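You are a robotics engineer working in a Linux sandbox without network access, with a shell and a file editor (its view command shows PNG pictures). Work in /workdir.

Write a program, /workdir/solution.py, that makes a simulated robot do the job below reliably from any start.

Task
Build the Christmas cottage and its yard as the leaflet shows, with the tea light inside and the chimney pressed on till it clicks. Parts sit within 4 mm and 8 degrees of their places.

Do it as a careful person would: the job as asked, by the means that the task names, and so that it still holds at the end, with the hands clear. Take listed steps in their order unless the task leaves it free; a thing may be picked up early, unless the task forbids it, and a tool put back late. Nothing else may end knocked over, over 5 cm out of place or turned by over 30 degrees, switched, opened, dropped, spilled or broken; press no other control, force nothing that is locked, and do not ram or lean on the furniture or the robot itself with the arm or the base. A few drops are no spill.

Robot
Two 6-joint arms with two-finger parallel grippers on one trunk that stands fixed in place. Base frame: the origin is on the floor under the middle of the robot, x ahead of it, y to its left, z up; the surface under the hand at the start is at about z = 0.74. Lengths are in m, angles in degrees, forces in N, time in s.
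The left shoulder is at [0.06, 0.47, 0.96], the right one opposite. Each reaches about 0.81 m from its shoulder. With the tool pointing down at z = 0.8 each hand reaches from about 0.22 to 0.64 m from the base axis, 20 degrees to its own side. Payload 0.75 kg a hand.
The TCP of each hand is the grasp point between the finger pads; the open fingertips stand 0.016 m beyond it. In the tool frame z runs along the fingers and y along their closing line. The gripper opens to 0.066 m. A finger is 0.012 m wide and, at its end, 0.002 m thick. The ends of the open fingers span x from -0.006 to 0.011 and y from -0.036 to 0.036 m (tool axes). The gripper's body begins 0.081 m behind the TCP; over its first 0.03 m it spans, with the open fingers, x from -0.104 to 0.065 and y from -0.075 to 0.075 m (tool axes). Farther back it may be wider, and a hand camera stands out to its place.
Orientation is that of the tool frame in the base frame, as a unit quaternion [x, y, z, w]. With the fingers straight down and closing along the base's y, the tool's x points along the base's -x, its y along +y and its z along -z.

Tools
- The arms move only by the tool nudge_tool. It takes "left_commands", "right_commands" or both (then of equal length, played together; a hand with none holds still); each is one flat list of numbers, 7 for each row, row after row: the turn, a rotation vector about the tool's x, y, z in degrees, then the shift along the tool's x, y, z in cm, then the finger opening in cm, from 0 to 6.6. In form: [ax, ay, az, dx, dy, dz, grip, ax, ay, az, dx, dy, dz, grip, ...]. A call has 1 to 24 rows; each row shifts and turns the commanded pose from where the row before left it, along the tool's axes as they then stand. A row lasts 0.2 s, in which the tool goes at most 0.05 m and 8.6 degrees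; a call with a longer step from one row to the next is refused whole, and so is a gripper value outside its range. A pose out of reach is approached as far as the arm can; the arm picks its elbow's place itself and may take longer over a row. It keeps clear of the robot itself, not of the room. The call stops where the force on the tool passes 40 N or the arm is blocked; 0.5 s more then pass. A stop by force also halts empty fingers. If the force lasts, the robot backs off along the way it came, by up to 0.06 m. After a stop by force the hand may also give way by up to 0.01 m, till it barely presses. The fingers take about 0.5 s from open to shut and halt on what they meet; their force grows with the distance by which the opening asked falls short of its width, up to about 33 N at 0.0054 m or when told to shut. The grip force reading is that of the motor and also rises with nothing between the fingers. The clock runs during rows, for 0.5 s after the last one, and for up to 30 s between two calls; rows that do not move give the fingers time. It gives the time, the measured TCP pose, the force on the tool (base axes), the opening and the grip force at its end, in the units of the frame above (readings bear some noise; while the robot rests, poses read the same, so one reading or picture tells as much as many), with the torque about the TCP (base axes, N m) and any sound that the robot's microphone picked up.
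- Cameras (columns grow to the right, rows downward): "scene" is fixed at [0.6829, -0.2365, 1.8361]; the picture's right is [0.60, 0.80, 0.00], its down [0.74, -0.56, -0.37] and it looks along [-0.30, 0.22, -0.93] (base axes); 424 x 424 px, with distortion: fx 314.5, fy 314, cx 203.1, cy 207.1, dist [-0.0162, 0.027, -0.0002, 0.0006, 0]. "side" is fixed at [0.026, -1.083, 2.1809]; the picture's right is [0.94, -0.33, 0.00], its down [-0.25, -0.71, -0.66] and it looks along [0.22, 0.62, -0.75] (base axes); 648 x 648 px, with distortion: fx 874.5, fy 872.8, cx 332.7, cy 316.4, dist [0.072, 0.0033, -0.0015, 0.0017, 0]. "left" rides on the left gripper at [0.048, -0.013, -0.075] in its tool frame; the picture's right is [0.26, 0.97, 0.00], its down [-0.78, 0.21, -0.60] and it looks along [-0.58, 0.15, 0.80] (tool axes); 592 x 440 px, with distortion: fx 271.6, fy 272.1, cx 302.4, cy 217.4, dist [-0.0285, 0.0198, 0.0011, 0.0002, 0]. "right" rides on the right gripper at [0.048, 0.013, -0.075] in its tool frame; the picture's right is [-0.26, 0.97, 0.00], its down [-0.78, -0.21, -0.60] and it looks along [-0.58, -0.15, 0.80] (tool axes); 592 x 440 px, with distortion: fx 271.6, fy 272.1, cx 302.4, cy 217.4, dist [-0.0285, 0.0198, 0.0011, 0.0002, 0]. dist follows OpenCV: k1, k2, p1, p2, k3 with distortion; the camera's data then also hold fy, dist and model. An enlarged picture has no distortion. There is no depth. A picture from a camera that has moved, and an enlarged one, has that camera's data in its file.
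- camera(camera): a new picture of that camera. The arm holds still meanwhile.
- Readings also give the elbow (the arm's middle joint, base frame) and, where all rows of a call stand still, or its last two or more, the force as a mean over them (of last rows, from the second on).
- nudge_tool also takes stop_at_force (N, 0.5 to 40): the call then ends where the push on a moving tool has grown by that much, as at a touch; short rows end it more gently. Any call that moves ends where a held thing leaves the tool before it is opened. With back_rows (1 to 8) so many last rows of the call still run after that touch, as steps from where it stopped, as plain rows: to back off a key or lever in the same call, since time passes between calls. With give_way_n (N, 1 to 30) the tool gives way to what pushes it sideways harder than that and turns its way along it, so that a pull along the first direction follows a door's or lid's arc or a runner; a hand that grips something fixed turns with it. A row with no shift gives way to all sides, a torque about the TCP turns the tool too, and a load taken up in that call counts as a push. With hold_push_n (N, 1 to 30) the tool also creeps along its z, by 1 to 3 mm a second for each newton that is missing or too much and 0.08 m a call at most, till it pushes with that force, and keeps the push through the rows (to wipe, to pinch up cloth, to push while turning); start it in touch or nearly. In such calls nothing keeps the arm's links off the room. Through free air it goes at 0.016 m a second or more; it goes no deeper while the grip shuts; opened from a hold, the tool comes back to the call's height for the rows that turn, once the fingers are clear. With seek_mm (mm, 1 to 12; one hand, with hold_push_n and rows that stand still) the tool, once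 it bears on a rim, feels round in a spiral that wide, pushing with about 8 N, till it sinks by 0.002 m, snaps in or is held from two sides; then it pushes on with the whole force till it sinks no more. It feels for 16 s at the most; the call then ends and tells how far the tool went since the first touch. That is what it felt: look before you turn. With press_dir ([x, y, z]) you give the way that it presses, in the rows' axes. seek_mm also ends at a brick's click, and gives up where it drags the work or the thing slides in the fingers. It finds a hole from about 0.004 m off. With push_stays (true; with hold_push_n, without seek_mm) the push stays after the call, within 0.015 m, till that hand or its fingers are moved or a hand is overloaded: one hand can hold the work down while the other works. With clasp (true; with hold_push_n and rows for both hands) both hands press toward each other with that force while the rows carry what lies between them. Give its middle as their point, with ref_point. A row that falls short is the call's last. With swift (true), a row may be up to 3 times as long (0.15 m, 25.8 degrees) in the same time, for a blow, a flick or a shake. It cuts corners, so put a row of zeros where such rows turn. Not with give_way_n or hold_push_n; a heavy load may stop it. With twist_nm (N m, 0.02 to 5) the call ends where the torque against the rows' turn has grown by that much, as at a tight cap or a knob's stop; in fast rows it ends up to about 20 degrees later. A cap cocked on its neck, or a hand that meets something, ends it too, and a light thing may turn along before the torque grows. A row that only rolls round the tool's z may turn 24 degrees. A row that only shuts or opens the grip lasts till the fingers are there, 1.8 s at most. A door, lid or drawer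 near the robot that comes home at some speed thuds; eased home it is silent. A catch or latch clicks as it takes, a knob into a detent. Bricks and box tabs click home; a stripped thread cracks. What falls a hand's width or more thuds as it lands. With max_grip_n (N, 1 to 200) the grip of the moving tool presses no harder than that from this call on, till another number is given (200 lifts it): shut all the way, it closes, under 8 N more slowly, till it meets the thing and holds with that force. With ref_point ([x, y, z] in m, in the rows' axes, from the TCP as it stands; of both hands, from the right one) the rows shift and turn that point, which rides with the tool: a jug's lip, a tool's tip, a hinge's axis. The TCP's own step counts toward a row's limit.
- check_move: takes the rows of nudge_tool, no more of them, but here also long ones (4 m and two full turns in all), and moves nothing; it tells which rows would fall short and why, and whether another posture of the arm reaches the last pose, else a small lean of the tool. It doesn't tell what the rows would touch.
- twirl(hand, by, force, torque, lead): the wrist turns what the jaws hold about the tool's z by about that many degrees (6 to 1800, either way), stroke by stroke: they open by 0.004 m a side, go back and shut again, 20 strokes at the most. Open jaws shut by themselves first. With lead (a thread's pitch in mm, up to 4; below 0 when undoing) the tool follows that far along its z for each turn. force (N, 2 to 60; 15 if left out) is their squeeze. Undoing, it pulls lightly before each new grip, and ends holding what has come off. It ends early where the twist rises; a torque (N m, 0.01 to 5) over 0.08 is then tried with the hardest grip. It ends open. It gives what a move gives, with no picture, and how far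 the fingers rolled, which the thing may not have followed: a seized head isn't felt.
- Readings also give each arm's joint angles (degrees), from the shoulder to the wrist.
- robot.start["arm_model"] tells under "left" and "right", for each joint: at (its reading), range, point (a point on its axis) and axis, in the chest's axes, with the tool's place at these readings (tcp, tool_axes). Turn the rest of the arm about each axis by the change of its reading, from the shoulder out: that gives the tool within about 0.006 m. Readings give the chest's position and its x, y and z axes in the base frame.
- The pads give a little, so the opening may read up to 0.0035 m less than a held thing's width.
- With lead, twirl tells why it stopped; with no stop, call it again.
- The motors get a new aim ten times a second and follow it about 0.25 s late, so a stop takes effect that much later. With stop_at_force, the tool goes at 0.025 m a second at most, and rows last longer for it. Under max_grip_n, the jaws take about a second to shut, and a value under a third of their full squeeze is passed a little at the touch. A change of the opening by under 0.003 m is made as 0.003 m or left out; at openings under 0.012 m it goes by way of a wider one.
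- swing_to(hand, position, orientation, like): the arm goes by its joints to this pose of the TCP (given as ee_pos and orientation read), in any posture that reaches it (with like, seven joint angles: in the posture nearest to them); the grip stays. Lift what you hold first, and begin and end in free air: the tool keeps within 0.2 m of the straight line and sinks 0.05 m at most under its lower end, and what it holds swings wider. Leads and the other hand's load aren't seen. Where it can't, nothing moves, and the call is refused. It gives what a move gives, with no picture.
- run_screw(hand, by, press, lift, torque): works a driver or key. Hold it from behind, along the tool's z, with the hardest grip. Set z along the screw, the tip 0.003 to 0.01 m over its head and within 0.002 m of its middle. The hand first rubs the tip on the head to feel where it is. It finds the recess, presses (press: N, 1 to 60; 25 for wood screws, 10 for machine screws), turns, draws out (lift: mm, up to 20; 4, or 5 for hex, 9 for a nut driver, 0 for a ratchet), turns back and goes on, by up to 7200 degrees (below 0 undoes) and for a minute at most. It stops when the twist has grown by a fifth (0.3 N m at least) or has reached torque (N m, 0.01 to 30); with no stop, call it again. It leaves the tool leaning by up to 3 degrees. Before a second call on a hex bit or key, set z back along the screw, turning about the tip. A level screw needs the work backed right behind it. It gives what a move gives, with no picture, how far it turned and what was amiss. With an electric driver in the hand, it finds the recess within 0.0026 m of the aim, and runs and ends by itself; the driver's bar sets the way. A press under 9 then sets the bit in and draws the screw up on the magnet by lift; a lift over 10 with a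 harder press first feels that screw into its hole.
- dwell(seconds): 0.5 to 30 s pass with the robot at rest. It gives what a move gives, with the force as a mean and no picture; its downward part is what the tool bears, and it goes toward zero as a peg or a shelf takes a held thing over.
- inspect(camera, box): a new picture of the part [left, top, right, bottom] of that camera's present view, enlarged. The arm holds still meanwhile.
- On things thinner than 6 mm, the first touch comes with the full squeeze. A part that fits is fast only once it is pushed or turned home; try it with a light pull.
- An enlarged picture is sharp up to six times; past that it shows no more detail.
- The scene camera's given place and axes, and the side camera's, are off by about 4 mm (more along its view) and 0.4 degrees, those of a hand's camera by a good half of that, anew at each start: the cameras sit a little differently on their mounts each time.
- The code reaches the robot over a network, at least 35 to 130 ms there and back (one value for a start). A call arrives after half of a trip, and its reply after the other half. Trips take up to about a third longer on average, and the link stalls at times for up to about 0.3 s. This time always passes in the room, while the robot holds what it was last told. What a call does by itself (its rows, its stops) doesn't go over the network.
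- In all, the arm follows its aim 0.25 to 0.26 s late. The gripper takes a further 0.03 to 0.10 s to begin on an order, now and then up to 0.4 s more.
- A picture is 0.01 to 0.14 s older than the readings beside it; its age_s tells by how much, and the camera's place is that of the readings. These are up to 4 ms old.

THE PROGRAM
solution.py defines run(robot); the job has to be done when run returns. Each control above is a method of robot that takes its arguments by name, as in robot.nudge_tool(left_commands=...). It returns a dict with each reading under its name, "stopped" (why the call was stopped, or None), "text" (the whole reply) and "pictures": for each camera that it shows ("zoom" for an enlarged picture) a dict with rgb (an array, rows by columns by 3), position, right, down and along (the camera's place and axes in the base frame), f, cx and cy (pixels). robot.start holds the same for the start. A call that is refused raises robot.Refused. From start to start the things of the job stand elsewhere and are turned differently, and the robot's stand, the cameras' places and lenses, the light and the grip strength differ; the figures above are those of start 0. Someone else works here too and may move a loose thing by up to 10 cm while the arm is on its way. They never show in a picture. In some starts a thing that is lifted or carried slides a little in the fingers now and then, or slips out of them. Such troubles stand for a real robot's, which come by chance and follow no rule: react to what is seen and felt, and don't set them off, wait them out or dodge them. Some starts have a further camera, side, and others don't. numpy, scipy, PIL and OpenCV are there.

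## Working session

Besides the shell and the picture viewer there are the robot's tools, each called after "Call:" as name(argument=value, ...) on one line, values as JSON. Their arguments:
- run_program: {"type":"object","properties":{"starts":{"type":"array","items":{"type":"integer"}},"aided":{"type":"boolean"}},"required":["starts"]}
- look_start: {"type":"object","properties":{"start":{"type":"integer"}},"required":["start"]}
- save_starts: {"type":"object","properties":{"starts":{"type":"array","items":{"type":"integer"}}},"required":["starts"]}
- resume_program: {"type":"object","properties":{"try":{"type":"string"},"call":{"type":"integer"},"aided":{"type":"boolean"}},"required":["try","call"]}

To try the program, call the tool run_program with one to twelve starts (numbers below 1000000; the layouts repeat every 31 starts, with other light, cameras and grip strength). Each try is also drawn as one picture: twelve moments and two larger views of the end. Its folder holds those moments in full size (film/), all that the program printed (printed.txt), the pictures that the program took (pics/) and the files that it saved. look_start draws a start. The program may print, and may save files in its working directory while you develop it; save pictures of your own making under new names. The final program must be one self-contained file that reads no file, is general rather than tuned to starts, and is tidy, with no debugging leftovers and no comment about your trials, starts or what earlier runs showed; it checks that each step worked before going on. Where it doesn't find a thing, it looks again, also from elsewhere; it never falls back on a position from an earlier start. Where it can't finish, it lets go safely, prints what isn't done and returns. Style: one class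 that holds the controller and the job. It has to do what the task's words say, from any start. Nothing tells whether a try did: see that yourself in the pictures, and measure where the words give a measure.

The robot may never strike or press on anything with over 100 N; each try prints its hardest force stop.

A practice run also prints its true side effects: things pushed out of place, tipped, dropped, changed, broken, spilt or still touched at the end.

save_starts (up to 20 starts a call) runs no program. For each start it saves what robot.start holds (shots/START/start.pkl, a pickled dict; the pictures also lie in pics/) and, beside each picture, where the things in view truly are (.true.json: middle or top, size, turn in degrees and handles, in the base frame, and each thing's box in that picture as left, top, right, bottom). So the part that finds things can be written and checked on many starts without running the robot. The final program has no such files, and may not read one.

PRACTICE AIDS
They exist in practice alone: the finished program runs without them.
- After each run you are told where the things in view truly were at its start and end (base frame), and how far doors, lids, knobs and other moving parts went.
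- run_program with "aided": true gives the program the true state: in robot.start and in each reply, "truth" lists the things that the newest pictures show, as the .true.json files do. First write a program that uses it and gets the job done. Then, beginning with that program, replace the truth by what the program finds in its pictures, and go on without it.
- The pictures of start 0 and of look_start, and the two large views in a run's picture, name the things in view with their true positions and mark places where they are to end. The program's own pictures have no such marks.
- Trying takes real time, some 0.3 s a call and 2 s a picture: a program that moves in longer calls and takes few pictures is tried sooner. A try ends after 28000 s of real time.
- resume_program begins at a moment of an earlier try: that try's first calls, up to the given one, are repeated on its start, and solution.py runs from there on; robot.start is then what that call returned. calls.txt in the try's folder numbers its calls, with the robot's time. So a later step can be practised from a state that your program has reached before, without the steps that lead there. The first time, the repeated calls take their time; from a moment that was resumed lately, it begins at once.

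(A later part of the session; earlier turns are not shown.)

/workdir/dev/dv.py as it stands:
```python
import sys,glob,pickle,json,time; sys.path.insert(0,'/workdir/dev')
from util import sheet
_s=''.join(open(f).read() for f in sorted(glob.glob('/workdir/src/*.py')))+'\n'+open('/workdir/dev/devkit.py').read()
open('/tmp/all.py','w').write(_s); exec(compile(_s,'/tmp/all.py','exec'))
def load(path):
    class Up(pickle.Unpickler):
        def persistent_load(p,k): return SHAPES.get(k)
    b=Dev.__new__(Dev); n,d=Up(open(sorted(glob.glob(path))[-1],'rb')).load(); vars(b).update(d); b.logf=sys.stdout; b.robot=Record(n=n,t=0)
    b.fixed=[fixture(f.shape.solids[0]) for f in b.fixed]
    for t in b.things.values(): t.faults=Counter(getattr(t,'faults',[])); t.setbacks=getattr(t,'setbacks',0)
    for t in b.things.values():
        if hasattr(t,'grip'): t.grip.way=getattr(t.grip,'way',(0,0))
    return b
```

Call:
run_program(starts=[145,146,147,148,150,187,186,188,158,159,245,231])

```text
start 145: the program ran to its end; ended at 1610 s after 979 calls; force stops 0; side effects: none; picture: runs/055_start145/film.png
truly, at the start (base frame, m): snowy yard base middle [0.442, 0.006, 0.752], turned -89.0 degrees; grooved corner post middle [0.337, 0.403, 0.785], turned -84.0 degrees; grooved corner post middle [0.343, 0.337, 0.785], turned -84.0 degrees; grooved corner post middle [0.349, 0.271, 0.785], turned -84.0 degrees; grooved corner post middle [0.356, 0.206, 0.785], turned -84.0 degrees; door wall middle [0.4, 0.374, 0.793], turned -84.0 degrees; window wall middle [0.412, 0.244, 0.793], turned -84.0 degrees; gable wall middle [0.457, 0.399, 0.812], turned -84.0 degrees; gable wall middle [0.532, 0.407, 0.812], turned -84.0 degrees; battery tea light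 middle [0.423, -0.241, 0.776], turned -19.0 degrees; cottage roof middle [0.575, 0.251, 0.785], turned 89.0 degrees; picket fence middle [0.39, -0.367, 0.77], turned -86.0 degrees; picket fence middle [0.445, -0.363, 0.77], turned -86.0 degrees; green brush tree middle [0.59, -0.358, 0.804], turned 132.0 degrees; pink brush tree middle [0.572, -0.427, 0.78], turned 98.0 degrees; red brush tree middle [0.511, -0.517, 0.754], turned -163.0 degrees
truly, at the end (base frame, m): snowy yard base middle [0.371, 0.025, 0.752], turned -88.0 degrees; grooved corner post middle [0.442, 0.08, 0.787], turned -178.0 degrees; grooved corner post middle [0.445, -0.026, 0.787], turned 92.0 degrees; grooved corner post middle [0.371, -0.028, 0.787], turned 2.0 degrees; grooved corner post middle [0.368, 0.078, 0.787], turned -88.0 degrees; door wall middle [0.369, 0.025, 0.795], turned 92.0 degrees; window wall middle [0.443, 0.028, 0.795], turned -88.0 degrees; gable wall middle [0.407, -0.027, 0.814], turned -178.0 degrees; gable wall middle [0.404, 0.079, 0.814], turned -178.0 degrees; cottage roof middle [0.405, 0.025, 0.859], turned 92.0 degrees; picket fence middle [0.287, -0.035, 0.772], turned 92.0 degrees; picket fence middle [0.284, 0.081, 0.772], turned 91.0 degrees; green brush tree middle [0.43, 0.13, 0.806], turned 121.0 degrees; pink brush tree middle [0.349, 0.124, 0.788], turned -85.0 degrees; red brush tree middle [0.43, -0.076, 0.796], turned -28.0 degrees; little lamp post middle [0.322, 0.059, 0.796], turned 176.0 degrees
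The cottage and its yard are built.

start 146: the program ran to its end; ended at 1864 s after 1045 calls; force stops 0; side effects: none; picture: runs/055_start146/film.png
truly, at the start (base frame, m): snowy yard base middle [0.5, 0.016, 0.752], turned -89.0 degrees; grooved corner post middle [0.386, 0.451, 0.785], turned -90.0 degrees; grooved corner post middle [0.386, 0.385, 0.785], turned -90.0 degrees; grooved corner post middle [0.387, 0.319, 0.785], turned -90.0 degrees; grooved corner post middle [0.387, 0.253, 0.785], turned -90.0 degrees; door wall middle [0.446, 0.416, 0.793], turned -90.0 degrees; window wall middle [0.447, 0.286, 0.793], turned -90.0 degrees; gable wall middle [0.506, 0.437, 0.812], turned -90.0 degrees; gable wall middle [0.581, 0.437, 0.812], turned -90.0 degrees; battery tea light middle [0.589, -0.327, 0.776], turned 3.0 degrees; cottage roof middle [0.592, 0.275, 0.794], turned -162.0 degrees; picket fence middle [0.445, -0.362, 0.77], turned -92.0 degrees; picket fence middle [0.5, -0.364, 0.77], turned -92.0 degrees; green brush tree middle [0.65, -0.203, 0.804], turned -92.0 degrees; pink brush tree middle [0.331, -0.318, 0.753], turned -90.0 degrees; red brush tree middle [0.643, -0.522, 0.754], turned -135.0 degrees
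truly, at the end (base frame, m): snowy yard base middle [0.398, 0.042, 0.752], turned -88.0 degrees; grooved corner post middle [0.468, 0.098, 0.787], turned -178.0 degrees; grooved corner post middle [0.472, -0.008, 0.787], turned 92.0 degrees; grooved corner post middle [0.398, -0.011, 0.787], turned 2.0 degrees; grooved corner post middle [0.394, 0.095, 0.787], turned -88.0 degrees; door wall middle [0.397, 0.043, 0.795], turned 92.0 degrees; window wall middle [0.47, 0.045, 0.795], turned -88.0 degrees; gable wall middle [0.434, -0.01, 0.814], turned -178.0 degrees; gable wall middle [0.431, 0.097, 0.814], turned -178.0 degrees; battery tea light middle [0.434, 0.044, 0.778], turned 5.0 degrees; cottage roof middle [0.433, 0.044, 0.859], turned 92.0 degrees; picket fence middle [0.314, -0.018, 0.772], turned 92.0 degrees; picket fence middle [0.311, 0.097, 0.772], turned 92.0 degrees; green brush tree middle [0.457, 0.147, 0.806], turned 98.0 degrees; pink brush tree middle [0.375, 0.141, 0.788], turned 91.0 degrees; red brush tree middle [0.457, -0.058, 0.796], turned -73.0 degrees
The cottage and its yard are built.

start 147: the program ran to its end; ended at 2688 s after 1772 calls; force stops 0; side effects: none; picture: runs/055_start147/film.png
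truly, at the start (base frame, m): snowy yard base middle [0.502, 0.008, 0.752], turned -98.0 degrees; grooved corner post middle [0.352, 0.406, 0.785], turned -81.0 degrees; grooved corner post middle [0.362, 0.34, 0.785], turned -81.0 degrees; grooved corner post middle [0.373, 0.275, 0.785], turned -81.0 degrees; grooved corner post middle [0.383, 0.21, 0.785], turned -81.0 degrees; door wall middle [0.417, 0.38, 0.793], turned -81.0 degrees; window wall middle [0.437, 0.252, 0.793], turned -81.0 degrees; gable wall middle [0.473, 0.409, 0.812], turned -81.0 degrees; gable wall middle [0.547, 0.42, 0.812], turned -81.0 degrees; battery tea light middle [0.385, -0.218, 0.776], turned -173.0 degrees; cottage roof middle [0.565, 0.272, 0.794], turned -177.0 degrees; picket fence middle [0.402, -0.421, 0.77], turned -74.0 degrees; picket fence middle [0.455, -0.406, 0.77], turned -74.0 degrees; green brush tree middle [0.549, -0.208, 0.804], turned -74.0 degrees; pink brush tree middle [0.572, -0.29, 0.786], turned -74.0 degrees; red brush tree middle [0.615, -0.511, 0.754], turned 6.0 degrees
truly, at the end (base frame, m): snowy yard base middle [0.368, 0.024, 0.752], turned -98.0 degrees; grooved corner post middle [0.446, 0.067, 0.787], turned 172.0 degrees; grooved corner post middle [0.432, -0.038, 0.788], turned 83.0 degrees; grooved corner post middle [0.359, -0.028, 0.788], turned -8.0 degrees; grooved corner post middle [0.373, 0.077, 0.787], turned -98.0 degrees; door wall middle [0.366, 0.025, 0.795], turned 82.0 degrees; window wall middle [0.439, 0.015, 0.795], turned -98.0 degrees; gable wall middle [0.395, -0.033, 0.814], turned 172.0 degrees; gable wall middle [0.409, 0.073, 0.814], turned 172.0 degrees; battery tea light middle [0.403, 0.02, 0.778],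 turned -13.0 degrees; cottage roof middle [0.402, 0.02, 0.859], turned 82.0 degrees; picket fence middle [0.275, -0.021, 0.772], turned 82.0 degrees; picket fence middle [0.29, 0.093, 0.772], turned -98.0 degrees; green brush tree middle [0.443, 0.118, 0.806], turned -144.0 degrees; pink brush tree middle [0.361, 0.126, 0.788], turned 112.0 degrees; red brush tree middle [0.409, -0.085, 0.796], turned -139.0 degrees
The cottage and its yard are built.

start 148: the program ran to its end; ended at 1606 s after 935 calls; force stops 0; side effects: none; picture: runs/055_start148/film.png
truly, at the start (base frame, m): snowy yard base middle [0.496, 0.016, 0.752], turned -91.0 degrees; grooved corner post middle [0.344, 0.442, 0.785], turned -96.0 degrees; grooved corner post middle [0.337, 0.376, 0.785], turned -96.0 degrees; grooved corner post middle [0.331, 0.311, 0.785], turned -96.0 degrees; grooved corner post middle [0.324, 0.245, 0.785], turned -96.0 degrees; door wall middle [0.4, 0.401, 0.793], turned -96.0 degrees; window wall middle [0.387, 0.272, 0.793], turned -96.0 degrees; gable wall middle [0.462, 0.415, 0.812], turned -96.0 degrees; gable wall middle [0.536, 0.408, 0.812], turned -96.0 degrees; battery tea light middle [0.374, -0.254, 0.776], turned -97.0 degrees; cottage roof middle [0.523, 0.254, 0.794], turned 33.0 degrees; picket fence middle [0.383, -0.344, 0.77], turned -94.0 degrees; picket fence middle [0.438, -0.348, 0.77], turned -94.0 degrees; green brush tree middle [0.594, -0.193, 0.804], turned -94.0 degrees; pink brush tree middle [0.588, -0.278, 0.786], turned -94.0 degrees; red brush tree middle [0.6, -0.43, 0.788], turned -59.0 degrees
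truly, at the end (base frame, m): snowy yard base middle [0.376, 0.016, 0.752], turned -90.0 degrees; grooved corner post middle [0.448, 0.069, 0.787], turned -180.0 degrees; grooved corner post middle [0.448, -0.037, 0.788], turned 91.0 degrees; grooved corner post middle [0.375, -0.037, 0.788], turned 0.0 degrees; grooved corner post middle [0.374, 0.069, 0.788], turned -90.0 degrees; door wall middle [0.375, 0.017, 0.795], turned 90.0 degrees; window wall middle [0.449, 0.017, 0.795], turned 90.0 degrees; gable wall middle [0.411, -0.038, 0.814], turned 0.0 degrees; gable wall middle [0.411, 0.069, 0.814], turned 180.0 degrees; battery tea light middle [0.411, 0.015, 0.778], turned -111.0 degrees; cottage roof middle [0.411, 0.018, 0.859], turned -90.0 degrees; picket fence middle [0.291, -0.042, 0.772], turned 90.0 degrees; picket fence middle [0.29, 0.074, 0.772], turned 90.0 degrees; green brush tree middle [0.439, 0.119, 0.806], turned -92.0 degrees; pink brush tree middle [0.356, 0.116, 0.788], turned 81.0 degrees; red brush tree middle [0.432, -0.087, 0.796], turned -44.0 degrees
The cottage and its yard are built.

start 150: the program ran to its end; ended at 1660 s after 945 calls; force stops 1, the hardest at 40 N; side effects: none; picture: runs/055_start150/film.png
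truly, at the start (base frame, m): snowy yard base middle [0.488, 0.052, 0.752], turned -91.0 degrees; grooved corner post middle [0.378, 0.467, 0.785], turned -98.0 degrees; grooved corner post middle [0.369, 0.402, 0.785], turned -98.0 degrees; grooved corner post middle [0.359, 0.337, 0.785], turned -98.0 degrees; grooved corner post middle [0.35, 0.271, 0.785], turned -98.0 degrees; door wall middle [0.433, 0.424, 0.793], turned -98.0 degrees; window wall middle [0.414, 0.296, 0.793], turned -98.0 degrees; gable wall middle [0.495, 0.436, 0.812], turned -98.0 degrees; gable wall middle [0.569, 0.425, 0.812], turned -98.0 degrees; battery tea light middle [0.328, -0.212, 0.776], turned -128.0 degrees; cottage roof middle [0.525, 0.293, 0.794], turned -98.0 degrees; picket fence middle [0.36, -0.365, 0.77], turned -86.0 degrees; picket fence middle [0.415, -0.361, 0.77], turned -86.0 degrees; green brush tree middle [0.689, -0.162, 0.754], turned -91.0 degrees; pink brush tree middle [0.36, -0.438, 0.78], turned -41.0 degrees; red brush tree middle [0.553, -0.501, 0.754], turned 125.0 degrees
truly, at the end (base frame, m): snowy yard base middle [0.391, 0.041, 0.752], turned -91.0 degrees; grooved corner post middle [0.464, 0.092, 0.788], turned 179.0 degrees; grooved corner post middle [0.461, -0.014, 0.788], turned 89.0 degrees; grooved corner post middle [0.388, -0.012, 0.788], turned -1.0 degrees; grooved corner post middle [0.39, 0.094, 0.787], turned -91.0 degrees; door wall middle [0.389, 0.042, 0.795], turned 89.0 degrees; window wall middle [0.463, 0.04, 0.795], turned 89.0 degrees; gable wall middle [0.424, -0.014, 0.814], turned -1.0 degrees; gable wall middle [0.426, 0.094, 0.814], turned 179.0 degrees; battery tea light middle [0.426, 0.041, 0.778],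 turned 160.0 degrees; cottage roof middle [0.425, 0.041, 0.859], turned 89.0 degrees; picket fence middle [0.304, -0.015, 0.772], turned 89.0 degrees; picket fence middle [0.306, 0.1, 0.772], turned -91.0 degrees; green brush tree middle [0.455, 0.142, 0.806], turned -57.0 degrees; pink brush tree middle [0.373, 0.141, 0.788], turned 126.0 degrees; red brush tree middle [0.444, -0.063, 0.796], turned 109.0 degrees
The cottage and its yard are built.

start 187: the program ran to its end; ended at 1637 s after 999 calls; force stops 0; side effects: none; picture: runs/055_start187/film.png
truly, at the start (base frame, m): snowy yard base middle [0.471, 0.074, 0.752], turned -87.0 degrees; grooved corner post middle [0.297, 0.483, 0.785], turned -83.0 degrees; grooved corner post middle [0.306, 0.417, 0.785], turned -83.0 degrees; grooved corner post middle [0.314, 0.352, 0.785], turned -83.0 degrees; grooved corner post middle [0.322, 0.286, 0.785], turned -83.0 degrees; door wall middle [0.361, 0.456, 0.793], turned -83.0 degrees; window wall middle [0.378, 0.327, 0.793], turned -83.0 degrees; gable wall middle [0.418, 0.483, 0.812], turned -83.0 degrees; gable wall middle [0.492, 0.493, 0.812], turned -83.0 degrees; battery tea light middle [0.362, -0.214, 0.776], turned 61.0 degrees; cottage roof middle [0.491, 0.316, 0.794], turned -83.0 degrees; picket fence middle [0.315, -0.315, 0.77], turned -90.0 degrees; picket fence middle [0.37, -0.315, 0.77], turned -90.0 degrees; green brush tree middle [0.676, -0.337, 0.754], turned -133.0 degrees; pink brush tree middle [0.644, -0.255, 0.753], turned -33.0 degrees; red brush tree middle [0.496, -0.387, 0.788], turned -89.0 degrees
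truly, at the end (base frame, m): snowy yard base middle [0.371, 0.066, 0.752], turned -87.0 degrees; grooved corner post middle [0.441, 0.123, 0.787], turned -177.0 degrees; grooved corner post middle [0.446, 0.017, 0.787], turned 93.0 degrees; grooved corner post middle [0.372, 0.014, 0.787], turned 3.0 degrees; grooved corner post middle [0.367, 0.119, 0.787], turned -87.0 degrees; door wall middle [0.37, 0.066, 0.795], turned -87.0 degrees; window wall middle [0.444, 0.069, 0.795], turned 93.0 degrees; gable wall middle [0.41, 0.015, 0.814], turned -177.0 degrees; gable wall middle [0.405, 0.121, 0.814], turned -177.0 degrees; battery tea light middle [0.406, 0.069, 0.778], turned 126.0 degrees; cottage roof middle [0.407, 0.068, 0.859], turned 93.0 degrees; picket fence middle [0.288, 0.005, 0.772], turned 93.0 degrees; picket fence middle [0.283, 0.12, 0.772], turned 92.0 degrees; green brush tree middle [0.429, 0.172, 0.806], turned -19.0 degrees; pink brush tree middle [0.347, 0.165, 0.788], turned -159.0 degrees; red brush tree middle [0.431, -0.034, 0.796], turned -87.0 degrees
The cottage and its yard are built.

start 186: the program ran to its end; ended at 1727 s after 1023 calls; force stops 0; side effects: none; picture: runs/055_start186/film.png
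truly, at the start (base frame, m): snowy yard base middle [0.517, 0.043, 0.752], turned 83.0 degrees; grooved corner post middle [0.345, 0.44, 0.785], turned -78.0 degrees; grooved corner post middle [0.359, 0.375, 0.785], turned -78.0 degrees; grooved corner post middle [0.372, 0.31, 0.785], turned -78.0 degrees; grooved corner post middle [0.386, 0.246, 0.785], turned -78.0 degrees; door wall middle [0.411, 0.418, 0.793], turned -78.0 degrees; window wall middle [0.438, 0.29, 0.793], turned -78.0 degrees; gable wall middle [0.466, 0.449, 0.812], turned -78.0 degrees; gable wall middle [0.539, 0.465, 0.812], turned -78.0 degrees; battery tea light middle [0.337, -0.191, 0.776], turned 24.0 degrees; cottage roof middle [0.572, 0.306, 0.794], turned 96.0 degrees; picket fence middle [0.353, -0.358, 0.77], turned -94.0 degrees; picket fence middle [0.408, -0.362, 0.77], turned -94.0 degrees; green brush tree middle [0.564, -0.208, 0.804], turned -94.0 degrees; pink brush tree middle [0.622, -0.221, 0.78], turned 84.0 degrees; red brush tree middle [0.328, -0.433, 0.788], turned 95.0 degrees
truly, at the end (base frame, m): snowy yard base middle [0.367, 0.045, 0.752], turned 85.0 degrees; grooved corner post middle [0.29, -0.001, 0.787], turned -5.0 degrees; grooved corner post middle [0.3, 0.105, 0.787], turned -95.0 degrees; grooved corner post middle [0.374, 0.098, 0.787], turned 175.0 degrees; grooved corner post middle [0.364, -0.008, 0.787], turned 85.0 degrees; door wall middle [0.369, 0.046, 0.795], turned 84.0 degrees; window wall middle [0.295, 0.052, 0.795], turned -96.0 degrees; gable wall middle [0.336, 0.102, 0.814], turned -5.0 degrees; gable wall middle [0.326, -0.005, 0.814], turned 175.0 degrees; battery tea light middle [0.332, 0.049, 0.778], turned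 -3.0 degrees; cottage roof middle [0.331, 0.048, 0.859], turned -95.0 degrees; picket fence middle [0.458, 0.095, 0.772], turned -95.0 degrees; picket fence middle [0.448, -0.02, 0.772], turned -95.0 degrees; green brush tree middle [0.296, -0.051, 0.806], turned -63.0 degrees; pink brush tree middle [0.378, -0.056, 0.788], turned -146.0 degrees; red brush tree middle [0.322, 0.153, 0.796], turned 63.0 degrees
The cottage and its yard are built.

start 188: the program ran to its end; ended at 1670 s after 1004 calls; force stops 0; side effects: none; picture: runs/055_start188/film.png
truly, at the start (base frame, m): snowy yard base middle [0.502, 0.036, 0.752], turned -98.0 degrees; grooved corner post middle [0.371, 0.456, 0.785], turned -92.0 degrees; grooved corner post middle [0.369, 0.39, 0.785], turned -92.0 degrees; grooved corner post middle [0.366, 0.324, 0.785], turned -92.0 degrees; grooved corner post middle [0.363, 0.258, 0.785], turned -92.0 degrees; door wall middle [0.43, 0.419, 0.793], turned -92.0 degrees; window wall middle [0.424, 0.289, 0.793], turned -92.0 degrees; gable wall middle [0.491, 0.436, 0.812], turned -92.0 degrees; gable wall middle [0.566, 0.433, 0.812], turned -92.0 degrees; battery tea light middle [0.387, -0.227, 0.776], turned -94.0 degrees; cottage roof middle [0.572, 0.292, 0.794], turned -13.0 degrees; picket fence middle [0.332, -0.347, 0.77], turned -93.0 degrees; picket fence middle [0.387, -0.351, 0.77], turned -93.0 degrees; green brush tree middle [0.541, -0.194, 0.804], turned -93.0 degrees; pink brush tree middle [0.383, -0.439, 0.78], turned -83.0 degrees; red brush tree middle [0.593, -0.293, 0.788], turned 102.0 degrees
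truly, at the end (base frame, m): snowy yard base middle [0.367, 0.04, 0.752], turned -98.0 degrees; grooved corner post middle [0.445, 0.082, 0.787], turned 172.0 degrees; grooved corner post middle [0.431, -0.023, 0.787], turned 82.0 degrees; grooved corner post middle [0.357, -0.013, 0.787], turned -8.0 degrees; grooved corner post middle [0.372, 0.092, 0.787], turned -98.0 degrees; door wall middle [0.365, 0.039, 0.795], turned -98.0 degrees; window wall middle [0.438, 0.029, 0.795], turned -98.0 degrees; gable wall middle [0.394, -0.018, 0.814], turned -8.0 degrees; gable wall middle [0.409, 0.087, 0.814], turned 172.0 degrees; battery tea light middle [0.402, 0.035, 0.778], turned 22.0 degrees; cottage roof middle [0.401, 0.036, 0.859], turned -98.0 degrees; picket fence middle [0.274, -0.005, 0.772], turned 82.0 degrees; picket fence middle [0.29, 0.109, 0.772], turned -98.0 degrees; green brush tree middle [0.443, 0.133, 0.806], turned 107.0 degrees; pink brush tree middle [0.361, 0.141, 0.788], turned 102.0 degrees; red brush tree middle [0.407, -0.07, 0.796], turned -153.0 degrees
The cottage and its yard are built.

start 158: the program ran to its end; ended at 1449 s after 903 calls; force stops 0; side effects: none; picture: runs/055_start158/film.png
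truly, at the start (base frame, m): snowy yard base middle [0.431, 0.007, 0.752], turned -174.0 degrees; grooved corner post middle [0.369, 0.397, 0.785], turned -86.0 degrees; grooved corner post middle [0.374, 0.331, 0.785], turned -86.0 degrees; grooved corner post middle [0.379, 0.265, 0.785], turned -86.0 degrees; grooved corner post middle [0.384, 0.2, 0.785], turned -86.0 degrees; door wall middle [0.431, 0.367, 0.793], turned -86.0 degrees; window wall middle [0.441, 0.237, 0.793], turned -86.0 degrees; gable wall middle [0.49, 0.391, 0.812], turned -86.0 degrees; gable wall middle [0.564, 0.397, 0.812], turned -86.0 degrees; battery tea light middle [0.311, -0.218, 0.765], turned 53.0 degrees; cottage roof middle [0.559, 0.243, 0.794], turned 148.0 degrees; picket fence middle [0.365, -0.365, 0.77], turned -90.0 degrees; picket fence middle [0.42, -0.365, 0.77], turned -90.0 degrees; green brush tree middle [0.565, -0.2, 0.804], turned -90.0 degrees; pink brush tree middle [0.7, -0.335, 0.753], turned 89.0 degrees; red brush tree middle [0.577, -0.437, 0.788], turned -56.0 degrees
truly, at the end (base frame, m): snowy yard base middle [0.368, 0.047, 0.752], turned -174.0 degrees; grooved corner post middle [0.428, -0.019, 0.787], turned 96.0 degrees; grooved corner post middle [0.323, -0.03, 0.787], turned 6.0 degrees; grooved corner post middle [0.315, 0.043, 0.787], turned -84.0 degrees; grooved corner post middle [0.42, 0.055, 0.787], turned -174.0 degrees; door wall middle [0.368, 0.049, 0.795], turned -174.0 degrees; window wall middle [0.376, -0.025, 0.795], turned -174.0 degrees; gable wall middle [0.319, 0.006, 0.814], turned 96.0 degrees; gable wall middle [0.425, 0.017, 0.814], turned 96.0 degrees; battery tea light middle [0.372, 0.013, 0.778], turned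 -134.0 degrees; cottage roof middle [0.371, 0.011, 0.859], turned -174.0 degrees; picket fence middle [0.301, 0.126, 0.772], turned -173.0 degrees; picket fence middle [0.416, 0.139, 0.772], turned -174.0 degrees; green brush tree middle [0.477, -0.003, 0.806], turned 43.0 degrees; pink brush tree middle [0.465, 0.078, 0.788], turned 46.0 degrees; red brush tree middle [0.272, -0.019, 0.796], turned -146.0 degrees
The cottage and its yard are built.

start 159: the program ran to its end; ended at 1597 s after 957 calls; force stops 0; side effects: none; picture: runs/055_start159/film.png
truly, at the start (base frame, m): snowy yard base middle [0.48, 0.028, 0.752], turned -11.0 degrees; grooved corner post middle [0.354, 0.412, 0.785], turned -85.0 degrees; grooved corner post middle [0.359, 0.346, 0.785], turned -85.0 degrees; grooved corner post middle [0.365, 0.281, 0.785], turned -85.0 degrees; grooved corner post middle [0.37, 0.215, 0.785], turned -85.0 degrees; door wall middle [0.416, 0.382, 0.793], turned -85.0 degrees; window wall middle [0.427, 0.253, 0.793], turned -85.0 degrees; gable wall middle [0.474, 0.407, 0.812], turned -85.0 degrees; gable wall middle [0.549, 0.413, 0.812], turned -85.0 degrees; battery tea light middle [0.303, -0.303, 0.765], turned -4.0 degrees; cottage roof middle [0.559, 0.276, 0.794], turned -15.0 degrees; picket fence middle [0.36, -0.38, 0.77], turned -89.0 degrees; picket fence middle [0.415, -0.379, 0.77], turned -89.0 degrees; green brush tree middle [0.614, -0.267, 0.798], turned 10.0 degrees; pink brush tree middle [0.558, -0.296, 0.786], turned -89.0 degrees; red brush tree middle [0.584, -0.552, 0.754], turned -55.0 degrees
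truly, at the end (base frame, m): snowy yard base middle [0.375, 0.04, 0.752], turned -6.0 degrees; grooved corner post middle [0.33, 0.117, 0.787], turned -96.0 degrees; grooved corner post middle [0.435, 0.107, 0.787], turned 174.0 degrees; grooved corner post middle [0.428, 0.033, 0.787], turned 84.0 degrees; grooved corner post middle [0.322, 0.044, 0.787], turned -6.0 degrees; door wall middle [0.376, 0.038, 0.795], turned 174.0 degrees; gable wall middle [0.432, 0.07, 0.814], turned 84.0 degrees; gable wall middle [0.326, 0.081, 0.814], turned -96.0 degrees; battery tea light middle [0.379, 0.076, 0.778], turned -159.0 degrees; cottage roof middle [0.379, 0.075, 0.859], turned 174.0 degrees; picket fence middle [0.424, -0.051, 0.772], turned -6.0 degrees; picket fence middle [0.309, -0.039, 0.772], turned -6.0 degrees; green brush tree middle [0.279, 0.113, 0.806], turned 85.0 degrees; pink brush tree middle [0.274, 0.031, 0.788], turned -156.0 degrees; red brush tree middle [0.483, 0.084, 0.796], turned -130.0 degrees; little lamp post middle [0.336, -0.004, 0.796], turned 156.0 degrees
The cottage and its yard are built.

start 245: the program ran to its end; ended at 1606 s after 949 calls; force stops 0; side effects: none; picture: runs/055_start245/film.png
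truly, at the start (base frame, m): snowy yard base middle [0.516, 0.028, 0.752], turned -14.0 degrees; grooved corner post middle [0.386, 0.436, 0.785], turned -90.0 degrees; grooved corner post middle [0.386, 0.37, 0.785], turned -90.0 degrees; grooved corner post middle [0.387, 0.304, 0.785], turned -90.0 degrees; grooved corner post middle [0.387, 0.238, 0.785], turned -90.0 degrees; door wall middle [0.446, 0.402, 0.793], turned -90.0 degrees; window wall middle [0.447, 0.272, 0.793], turned -90.0 degrees; gable wall middle [0.506, 0.422, 0.812], turned -90.0 degrees; gable wall middle [0.581, 0.423, 0.812], turned -90.0 degrees; battery tea light middle [0.385, -0.182, 0.776], turned -104.0 degrees; cottage roof middle [0.557, 0.286, 0.794], turned -90.0 degrees; picket fence middle [0.415, -0.365, 0.77], turned -90.0 degrees; picket fence middle [0.47, -0.365, 0.77], turned -90.0 degrees; green brush tree middle [0.615, -0.2, 0.804], turned -90.0 degrees; pink brush tree middle [0.53, -0.117, 0.753], turned -152.0 degrees; red brush tree middle [0.46, -0.517, 0.754], turned 2.0 degrees
truly, at the end (base frame, m): snowy yard base middle [0.418, 0.051, 0.752], turned -11.0 degrees; grooved corner post middle [0.379, 0.132, 0.787], turned -101.0 degrees; grooved corner post middle [0.484, 0.112, 0.787], turned 169.0 degrees; grooved corner post middle [0.47, 0.039, 0.787], turned 79.0 degrees; grooved corner post middle [0.366, 0.059, 0.787], turned -11.0 degrees; door wall middle [0.419, 0.049, 0.795], turned 169.0 degrees; window wall middle [0.432, 0.121, 0.795], turned -11.0 degrees; gable wall middle [0.477, 0.075, 0.814], turned -100.0 degrees; gable wall middle [0.373, 0.095, 0.814], turned -100.0 degrees; battery tea light middle [0.425, 0.086, 0.778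], turned 126.0 degrees; cottage roof middle [0.425, 0.085, 0.859], turned -11.0 degrees; picket fence middle [0.46, -0.044, 0.772], turned -11.0 degrees; picket fence middle [0.346, -0.022, 0.772], turned -11.0 degrees; green brush tree middle [0.329, 0.131, 0.806], turned -137.0 degrees; pink brush tree middle [0.316, 0.05, 0.788], turned -170.0 degrees; red brush tree middle [0.53, 0.086, 0.796], turned 32.0 degrees
The cottage and its yard are built.

start 231: the program ran to its end; ended at 1783 s after 1070 calls; force stops 0; side effects: none; picture: runs/055_start231/film.png
truly, at the start (base frame, m): snowy yard base middle [0.461, 0.028, 0.752], turned 87.0 degrees; grooved corner post middle [0.341, 0.414, 0.785], turned -90.0 degrees; grooved corner post middle [0.341, 0.348, 0.785], turned -90.0 degrees; grooved corner post middle [0.341, 0.282, 0.785], turned -90.0 degrees; grooved corner post middle [0.342, 0.216, 0.785], turned -90.0 degrees; door wall middle [0.401, 0.379, 0.793], turned -90.0 degrees; window wall middle [0.402, 0.249, 0.793], turned -90.0 degrees; gable wall middle [0.461, 0.399, 0.812], turned -90.0 degrees; gable wall middle [0.536, 0.4, 0.812], turned -90.0 degrees; battery tea light middle [0.308, -0.264, 0.765], turned -43.0 degrees; cottage roof middle [0.512, 0.263, 0.794], turned -90.0 degrees; picket fence middle [0.357, -0.351, 0.77], turned -94.0 degrees; picket fence middle [0.412, -0.355, 0.77], turned -94.0 degrees; green brush tree middle [0.526, -0.108, 0.782], turned -109.0 degrees; pink brush tree middle [0.688, -0.32, 0.753], turned -91.0 degrees; red brush tree middle [0.593, -0.438, 0.788], turned 12.0 degrees
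truly, at the end (base frame, m): snowy yard base middle [0.364, 0.032, 0.752], turned 87.0 degrees; grooved corner post middle [0.289, -0.017, 0.787], turned -3.0 degrees; grooved corner post middle [0.295, 0.089, 0.787], turned -94.0 degrees; grooved corner post middle [0.369, 0.085, 0.787], turned 177.0 degrees; grooved corner post middle [0.363, -0.021, 0.787], turned 87.0 degrees; door wall middle [0.367, 0.032, 0.795], turned 87.0 degrees; window wall middle [0.293, 0.037, 0.795], turned -93.0 degrees; gable wall middle [0.332, 0.087, 0.814], turned 176.0 degrees; gable wall middle [0.325, -0.019, 0.814], turned -4.0 degrees; battery tea light middle [0.329, 0.034, 0.778], turned -140.0 degrees; cottage roof middle [0.329, 0.036, 0.859], turned -93.0 degrees; picket fence middle [0.454, 0.085, 0.772], turned -93.0 degrees; picket fence middle [0.447, -0.031, 0.772], turned 87.0 degrees; green brush tree middle [0.297, -0.067, 0.806], turned -98.0 degrees; pink brush tree middle [0.379, -0.069, 0.788], turned 45.0 degrees; red brush tree middle [0.315, 0.138, 0.796], turned 178.0 degrees
The cottage and its yard are built.
```

```bash
cd /workdir && export OMP_NUM_THREADS=1 && cmp solution.py bak/final_053.py && echo same; cat dev/wide; cat dev/ends; cat dev/pins.py; cat dev/meas.py; python dev/pins.py 055; dev/wide 055
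```

```text
same
#!/usr/bin/env python3
# usage: wide RUN: the last wide picture of the left hand in each try, upright
import sys,glob,cv2,numpy as np
ims=[]
for d in sorted(glob.glob('/workdir/runs/%s_start*'%sys.argv[1]),key=lambda d:int(d.split('start')[1])):
    f=max(glob.glob(d+'/pics/*_left.png'),key=lambda f:int(f.split('/')[-1].split('_')[0]))
    im=np.ascontiguousarray(cv2.imread(f)[130:440,150:490][::-1,::-1]); cv2.putText(im,d.split('start')[1],(4,18),0,.6,(0,255,255),2); ims.append(im)
ims+=[0*ims[0]]*(-len(ims)%4)
cv2.imwrite('/workdir/v/wide.png',np.vstack([np.hstack(ims[i:i+4]) for i in range(0,len(ims),4)]))
#!/bin/bash
# usage: ends RUN K: the K-th last enlarged picture of each try
f=""; for d in $(ls -dv /workdir/runs/$1_start*); do f="$f $(ls -v $d/pics/*zoom*.png | tail -$2 | head -1)"; done
echo $f | tr ' ' '\n' | sed 's/.*runs.//' | tr '\n' ' '; /workdir/dev/show /workdir/v/ends$2.png 3 400 $f
# usage: pins.py RUN : where the scene camera's close looks (pinpoint) and outlooks went
import sys,glob,json,os,numpy as np
for d in sorted(glob.glob('/workdir/runs/%s_start*'%sys.argv[1])):
    out=[]
    for f in sorted(glob.glob(d+'/pics/*_zoom.json'),key=lambda f:int(os.path.basename(f).split('_')[0])):
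        j=json.load(open(f)); n=int(os.path.basename(f).split('_')[0]); p=np.array(j['position'])
        if p[2]<1.5 or n<22 or not os.path.exists(d+'/pics/%03d_scene.json'%(n-1)): continue
        if os.path.exists(d+'/pics/%03d_zoom.json'%(n+1)): out.append('%d:all'%n); continue
        r=np.array(j['along'])+np.array(j['right'])*(212-j['cx'])/j['f']+np.array(j['down'])*(212-j['cy'])/j['f']
        q=p+r*(0.77-p[2])/r[2]; out.append('%d:(%d,%d)'%(n,q[0]*100,q[1]*100))
    print(d.split('start')[1],*out)
# usage: feed lines "start bx by byaw name x y ..." ; prints each part's offset from its place in mm
import sys,numpy as np
from dv import YARD_HOLES
P={'roof':[(0,35)],'tea':[(0,35)],'door':[(0,-2)],'win':[(0,72)],'gable':[(53,35),(-53,35)],'fence':[(58,-86),(-58,-86)],'green':[YARD_HOLES['green tree']],'pink':[YARD_HOLES['pink tree']],'red':[YARD_HOLES['red tree']]}
for l in sys.stdin:
    w=l.split()
    if not w: continue
    b=np.array(w[1:3],float); a=np.radians(float(w[3])); R=np.array([[np.cos(a),-np.sin(a)],[np.sin(a),np.cos(a)]])
    print(w[0],' '.join('%s %.1f'%(w[k],np.linalg.norm((np.array(w[k+1:k+3],float)-b)@R-P[w[k]],axis=1).min()) for k in range(4,len(w),3)))
145 31:(57,-38) 41:(55,-44) 53:(50,-53) 65:(40,-25) 79:(52,-27) 519:(55,24)
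146 30:(65,-21) 41:(32,-32) 54:(63,-52) 64:(58,-33) 75:(53,-13) 111:(43,-49) 570:(59,29)
147 31:(54,-21) 41:(57,-28) 52:(62,-49) 64:(39,-21) 77:(51,-39) 948:(41,-31) 1033:(41,-32) 1320:(57,29)
148 30:(61,-20) 39:(59,-28) 50:(61,-44) 61:(37,-26) 73:(43,-27) 100:all 560:(49,23)
150 30:(68,-16) 42:(35,-45) 54:(55,-50) 65:(32,-22) 77:(53,-34) 510:(52,30)
158 31:(57,-21) 40:(69,-33) 52:(57,-44) 63:(30,-21) 72:(47,-32) 498:(56,26)
159 30:(61,-27) 41:(55,-29) 52:(57,-54) 66:(30,-30) 81:(50,-21) 531:(56,29)
186 31:(57,-22) 43:(62,-22) 55:(32,-44) 66:(33,-19) 78:(29,-36) 591:(57,32)
187
188 31:(54,-21) 42:(37,-45) 53:(59,-30) 64:(38,-23) 79:(28,-13) 559:(58,29)
231 30:(52,-9) 39:(68,-31) 50:(58,-42) 64:(30,-25) 78:(57,-19) 114:(44,-47) 537:(50,28) 563:(51,27)
245 30:(64,-20) 41:(53,-12) 54:(46,-52) 65:(39,-18) 76:(36,-25) 116:(53,-12) 566:(57,30)
```

View /workdir/v/wide.png

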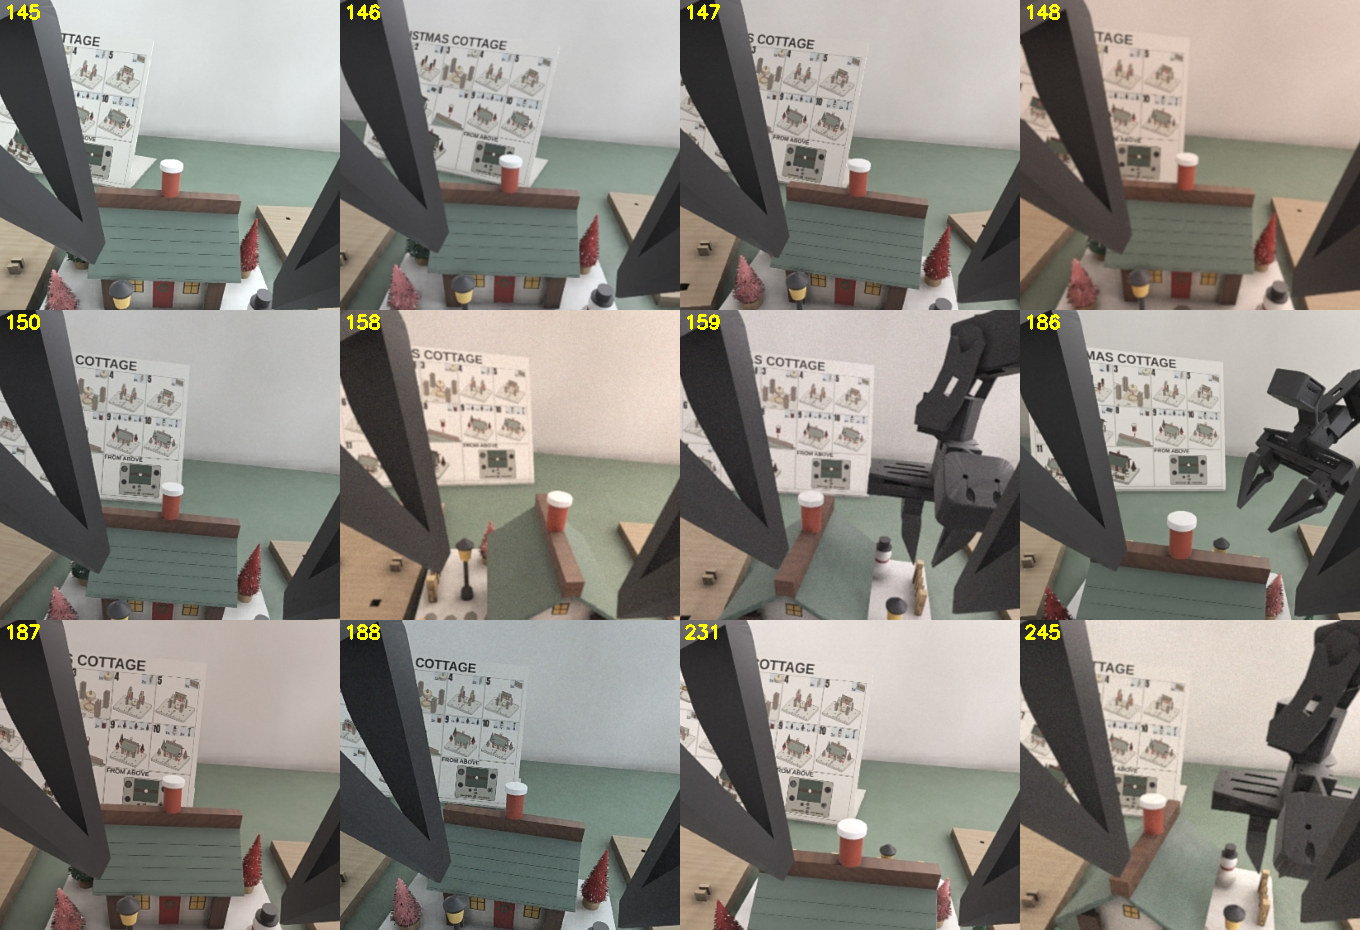

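```bash
cd /workdir && export OMP_NUM_THREADS=1 && ls runs/055_start150 runs/055_start147; head -5 runs/055_start150/calls.txt | cut -c1-300; grep -niE "stop|force" runs/055_start150/calls.txt | cut -c1-200 | head -20; cat runs/055_start150/printed.txt; cat runs/055_start147/printed.txt; python dev/treeseq.py 055; cat dev/treeseq.py
```

```text
runs/055_start147:
calls.txt
film
film.png
pics
printed.txt
solution.py

runs/055_start150:
calls.txt
film
film.png
pics
printed.txt
solution.py
1 0.1 s camera
2 0.3 s camera
3 0.5 s camera
4 0.6 s inspect
5 0.7 s inspect
The cottage and its yard are built.
The cottage and its yard are built.
import re,glob,sys
for f in sorted(sum((glob.glob('runs/%s*/log.txt'%r) for r in sys.argv[1:]),[])):
    run=f.split('/')[1]; cur=None; seq={}
    for l in open(f):
        m=re.search(r'===== (.*?)( \d+s real)?$',l.strip())
        if m: cur=m[1]
        m=re.search(r'PLAN (\w+) tree \S+ start (\w+) (\S+) (\S+) end (\w+) (\S+) (\S+) (.*)= (\S+)',l)
        if m and cur==m[1]+' tree':
            s=seq.setdefault(m[1],[])
            if not s: s.append('(%s)'%m[9])
            if m[4]=='0.00': s.append(m[2][0].upper()+m[3]+(' STOP' if 'STOP' in m[8] else ''))
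    n=int(run.split('start')[1])%31
    for k,s in seq.items():
        if any('r1' in x or 'r2' in x for x in s): print(run,'L%d'%n,k,*s)
```

```bash
cd /workdir && export OMP_NUM_THREADS=1 && cat > dev/trace.py <<'E'
# usage: trace.py DIR FROM TO : where the hand cameras' pictures were aimed
import sys,glob,json,os,numpy as np
d=sys.argv[1]; a,b=int(sys.argv[2]),int(sys.argv[3])
T={int(l.split()[0]):l.split()[1] for l in open(d+'/calls.txt') if l.split()[0].isdigit()}
out=[]
for f in sorted(glob.glob(d+'/pics/*.json'),key=lambda f:int(os.path.basename(f).split('_')[0])):
    n=int(os.path.basename(f).split('_')[0]); k=os.path.basename(f).split('_')[1].split('.')[0]
    if not a<=n<=b or 'true' in f: continue
    j=json.load(open(f)); p=np.array(j['position'])
    out.append('%d%s(%d,%d,%d)'%(n,k[0],*(p*100)))
print(*out)
E
ls runs/055_start147/pics | wc -l; python dev/trace.py runs/055_start147 80 1330 | fold -w 200 | head -60; ls runs/055_start147/film
```

```text
1222
81l(51,9,85) 92l(44,9,87) 99r(44,-6,86) 110r(37,-5,88) 113l(32,18,92) 114z(32,18,92) 128r(49,-12,86) 129l(31,7,93) 131r(49,-12,86) 132z(49,-12,86) 133l(32,7,91) 134z(32,7,91) 140r(49,-12,86) 141l(32,7
,88) 145r(49,-12,86) 146z(49,-12,86) 147l(31,7,92) 148z(31,7,92) 151l(43,29,92) 152z(43,29,92) 167r(49,-25,93) 168l(35,3,93) 169z(49,-25,93) 170z(35,3,93) 172r(49,-25,93) 173z(49,-25,93) 174l(36,3,91)
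 175z(36,3,91) 191r(49,-25,93) 192l(36,2,92) 208r(49,-25,93) 209z(49,-25,93) 210l(36,2,91) 211z(36,2,91) 225r(49,-25,93) 226l(36,3,92) 242r(49,-25,93) 243z(49,-25,93) 244l(36,2,91) 245z(36,2,91) 258r(
49,-25,93) 259l(36,2,92) 275r(48,-25,93) 276l(36,2,93) 277z(48,-25,93) 278z(36,2,93) 280r(48,-25,93) 281z(48,-25,93) 282l(36,2,91) 283z(36,2,91) 298r(48,-25,93) 299l(36,2,92) 316r(48,-25,93) 317z(48,-
25,93) 318l(36,2,91) 319z(36,2,91) 333r(48,-25,93) 334l(35,3,92) 350r(48,-25,93) 351z(48,-25,93) 352l(36,2,91) 353z(36,2,91) 366r(48,-25,93) 367l(36,2,92) 384r(48,-25,93) 385l(36,2,93) 387r(48,-25,93)
 388z(48,-25,93) 389l(36,2,91) 390z(36,2,91) 404r(48,-25,93) 405l(36,2,92) 422r(48,-24,93) 423z(48,-24,93) 424l(36,2,91) 425z(36,2,91) 440r(48,-24,93) 441l(36,2,92) 457r(48,-24,93) 458z(48,-24,93) 459
l(36,2,91) 460z(36,2,91) 473r(48,-24,93) 474l(36,2,92) 489r(48,-24,93) 491l(36,2,93) 493r(48,-24,93) 494z(48,-24,93) 495l(36,2,91) 496z(36,2,91) 510r(48,-24,93) 511l(36,2,92) 512z(48,-24,93) 513z(36,2
,92) 530r(48,-24,93) 531z(48,-24,93) 532l(36,2,92) 533z(36,2,92) 546r(48,-24,93) 547l(36,2,92) 563r(48,-24,93) 564z(48,-24,93) 565l(36,2,91) 566z(36,2,91) 578r(48,-24,93) 579l(36,2,92) 595r(48,-24,93)
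 596l(36,2,93) 597z(48,-24,93) 598z(36,2,93) 600r(48,-24,93) 601z(48,-24,93) 602l(36,2,91) 603z(36,2,91) 617r(48,-24,93) 618l(36,2,92) 635r(48,-24,93) 636z(48,-24,93) 637l(36,2,91) 638z(36,2,91) 651r(
48,-24,93) 652l(35,2,92) 668r(48,-24,93) 669z(48,-24,93) 670l(36,2,91) 671z(36,2,91) 683r(48,-24,93) 684l(36,2,92) 700r(49,-24,94) 701l(36,2,93) 702z(49,-24,94) 703z(36,2,93) 705r(49,-24,94) 706z(49,-
24,94) 707l(36,2,91) 708z(36,2,91) 721r(49,-24,94) 722l(36,2,92) 737r(49,-24,94) 738z(49,-24,94) 739l(36,2,91) 740z(36,2,91) 754r(49,-24,94) 755l(36,2,92) 771r(49,-24,94) 772z(49,-24,94) 773l(36,2,91)
 774z(36,2,91) 787r(49,-24,94) 788l(36,2,92) 789z(49,-24,94) 790z(36,2,92) 805r(49,-24,94) 806l(36,2,92) 807z(49,-24,94) 808z(36,2,92) 810r(49,-24,94) 811z(49,-24,94) 812l(36,2,91) 813z(36,2,91) 827r(
49,-24,94) 828l(36,2,92) 829z(49,-24,94) 830z(36,2,92) 847r(49,-24,94) 848z(49,-24,94) 849l(36,2,91) 850z(36,2,91) 863r(49,-24,94) 864l(36,2,92) 880r(49,-24,94) 881z(49,-24,94) 882l(36,2,91) 883z(36,2
,91) 895r(49,-24,94) 896l(36,2,92) 914l(36,9,103) 915z(36,9,103) 916r(32,-14,104) 917z(32,-14,104) 919r(32,-11,102) 925l(36,14,106) 926z(36,14,106) 927r(32,-9,100) 928z(32,-9,100) 931r(33,-26,86) 932z
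(33,-26,86) 937r(32,-26,85) 938z(32,-26,85) 941r(33,-42,90) 942z(33,-42,90) 945r(28,-25,89) 946z(28,-25,89) 947s(84,-7,187) 948z(84,-7,187) 950l(39,26,90) 951z(39,26,90) 962r(56,-25,93) 963l(43,4,90) 
965r(56,-25,93) 966z(56,-25,93) 967l(43,3,89) 968z(43,3,89) 974r(56,-25,93) 975l(43,3,86) 978r(56,-25,93) 979z(56,-25,93) 980l(43,3,90) 981z(43,3,90) 984l(37,35,92) 985z(37,35,92) 998r(21,1,86) 999l(3
8,5,92) 1001r(21,1,86) 1002z(21,1,86) 1003l(38,6,90) 1004z(38,6,90) 1010r(21,1,86) 1011l(39,6,88) 1014r(21,1,86) 1015z(21,1,86) 1016l(39,6,92) 1017z(39,6,92) 1020r(36,-28,89) 1021z(36,-28,89) 1025r(33
,-42,90) 1026z(33,-42,90) 1030r(28,-25,89) 1031z(28,-25,89) 1032s(84,-7,187) 1033z(84,-7,187) 1035r(36,-28,89) 1036z(36,-28,89) 1038r(36,-27,86) 1039z(36,-27,86) 1041r(36,-27,85) 1042z(36,-27,85) 1044
r(36,-27,85) 1045z(36,-27,84) 1055r(37,-9,105) 1056z(37,-9,105) 1057l(37,15,109) 1058z(37,15,109) 1060l(37,12,107) 1061z(37,12,107) 1067r(35,-14,109) 1068z(35,-14,109) 1069l(38,10,106) 1070z(38,10,106
) 1077r(49,-24,93) 1078l(29,-3,91) 1080r(49,-24,93) 1081z(49,-24,93) 1082l(29,-3,90) 1083z(29,-3,90) 1089r(49,-24,93) 1090l(29,-3,87) 1093r(49,-24,93) 1094z(49,-24,93) 1095l(29,-3,91) 1096z(29,-3,91) 
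1100r(37,-24,91) 1101z(37,-24,91) 1113l(40,23,91) 1114r(41,5,89) 1115z(40,23,91) 1116z(41,5,89) 1118l(40,23,91) 1119z(40,23,91) 1120r(41,5,87) 1121z(41,5,87) 1127l(40,23,91) 1128r(41,5,86) 1129z(40,23
,91) 1130z(41,5,86) 1133l(40,23,91) 1134z(40,23,91) 1135r(41,5,89) 1136z(41,5,89) 1140l(50,33,93) 1141z(50,33,93) 1154r(51,-23,93) 1155l(32,-3,98) 1157r(51,-23,93) 1158z(51,-23,93) 1159l(32,-3,97) 116
0z(32,-3,97) 1165r(51,-23,93) 1166l(31,-3,95) 1172r(51,-23,93) 1173l(32,-3,89) 1176r(51,-23,93) 1177z(51,-23,93) 1178l(32,-3,93) 1179z(32,-3,93) 1181l(57,36,95) 1182z(57,36,95) 1193r(46,-15,93) 1194l(
35,6,101) 1196r(46,-15,93) 1197z(46,-15,93) 1198l(35,6,99) 1199z(35,6,99) 1204r(46,-15,93) 1205l(35,6,97) 1211r(46,-15,93) 1212l(35,6,91) 1215r(46,-15,93) 1216z(46,-15,93) 1217l(35,6,95) 1218z(35,6,95
) 1221l(45,22,94) 1222z(45,22,94) 1235r(19,2,93) 1236l(45,-2,99) 1237z(19,2,93) 1238z(45,-2,99) 1240r(19,2,93) 1241z(19,2,93) 1242l(45,-2,100) 1243z(45,-2,100) 1248r(19,2,93) 1249l(45,-2,98) 1250z(19,
2,93) 1251z(45,-2,98) 1258r(19,2,93) 1259l(45,-2,91) 1262r(19,2,93) 1263z(19,2,93) 1264l(45,-1,94) 1265z(45,-1,94) 1268l(40,42,94) 1269z(40,42,94) 1282r(12,2,93) 1283l(37,-2,99) 1284z(12,2,93) 1285z(3
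7,-2,99) 1287r(12,2,93) 1288z(12,2,93) 1289l(37,-2,98) 1290z(37,-2,98) 1295r(12,2,93) 1296l(37,-2,96) 1303r(12,2,93) 1304l(37,-2,90) 1307r(12,2,93) 1308z(12,2,93) 1309l(37,-2,93) 1310z(37,-2,93) 1313l
(40,27,96) 1314z(40,27,96) 1317l(56,43,96) 1318z(56,43,96) 1319s(84,-7,187) 1320z(84,-7,187) 1323l(50,25,93) 1324z(50,25,93)
00_0s.png
01_79s.png
02_155s.png
03_260s.png
04_497s.png
05_753s.png
06_1030s.png
07_1259s.png
08_1636s.png
09_1912s.png
10_2489s.png
11_2688s.png
```

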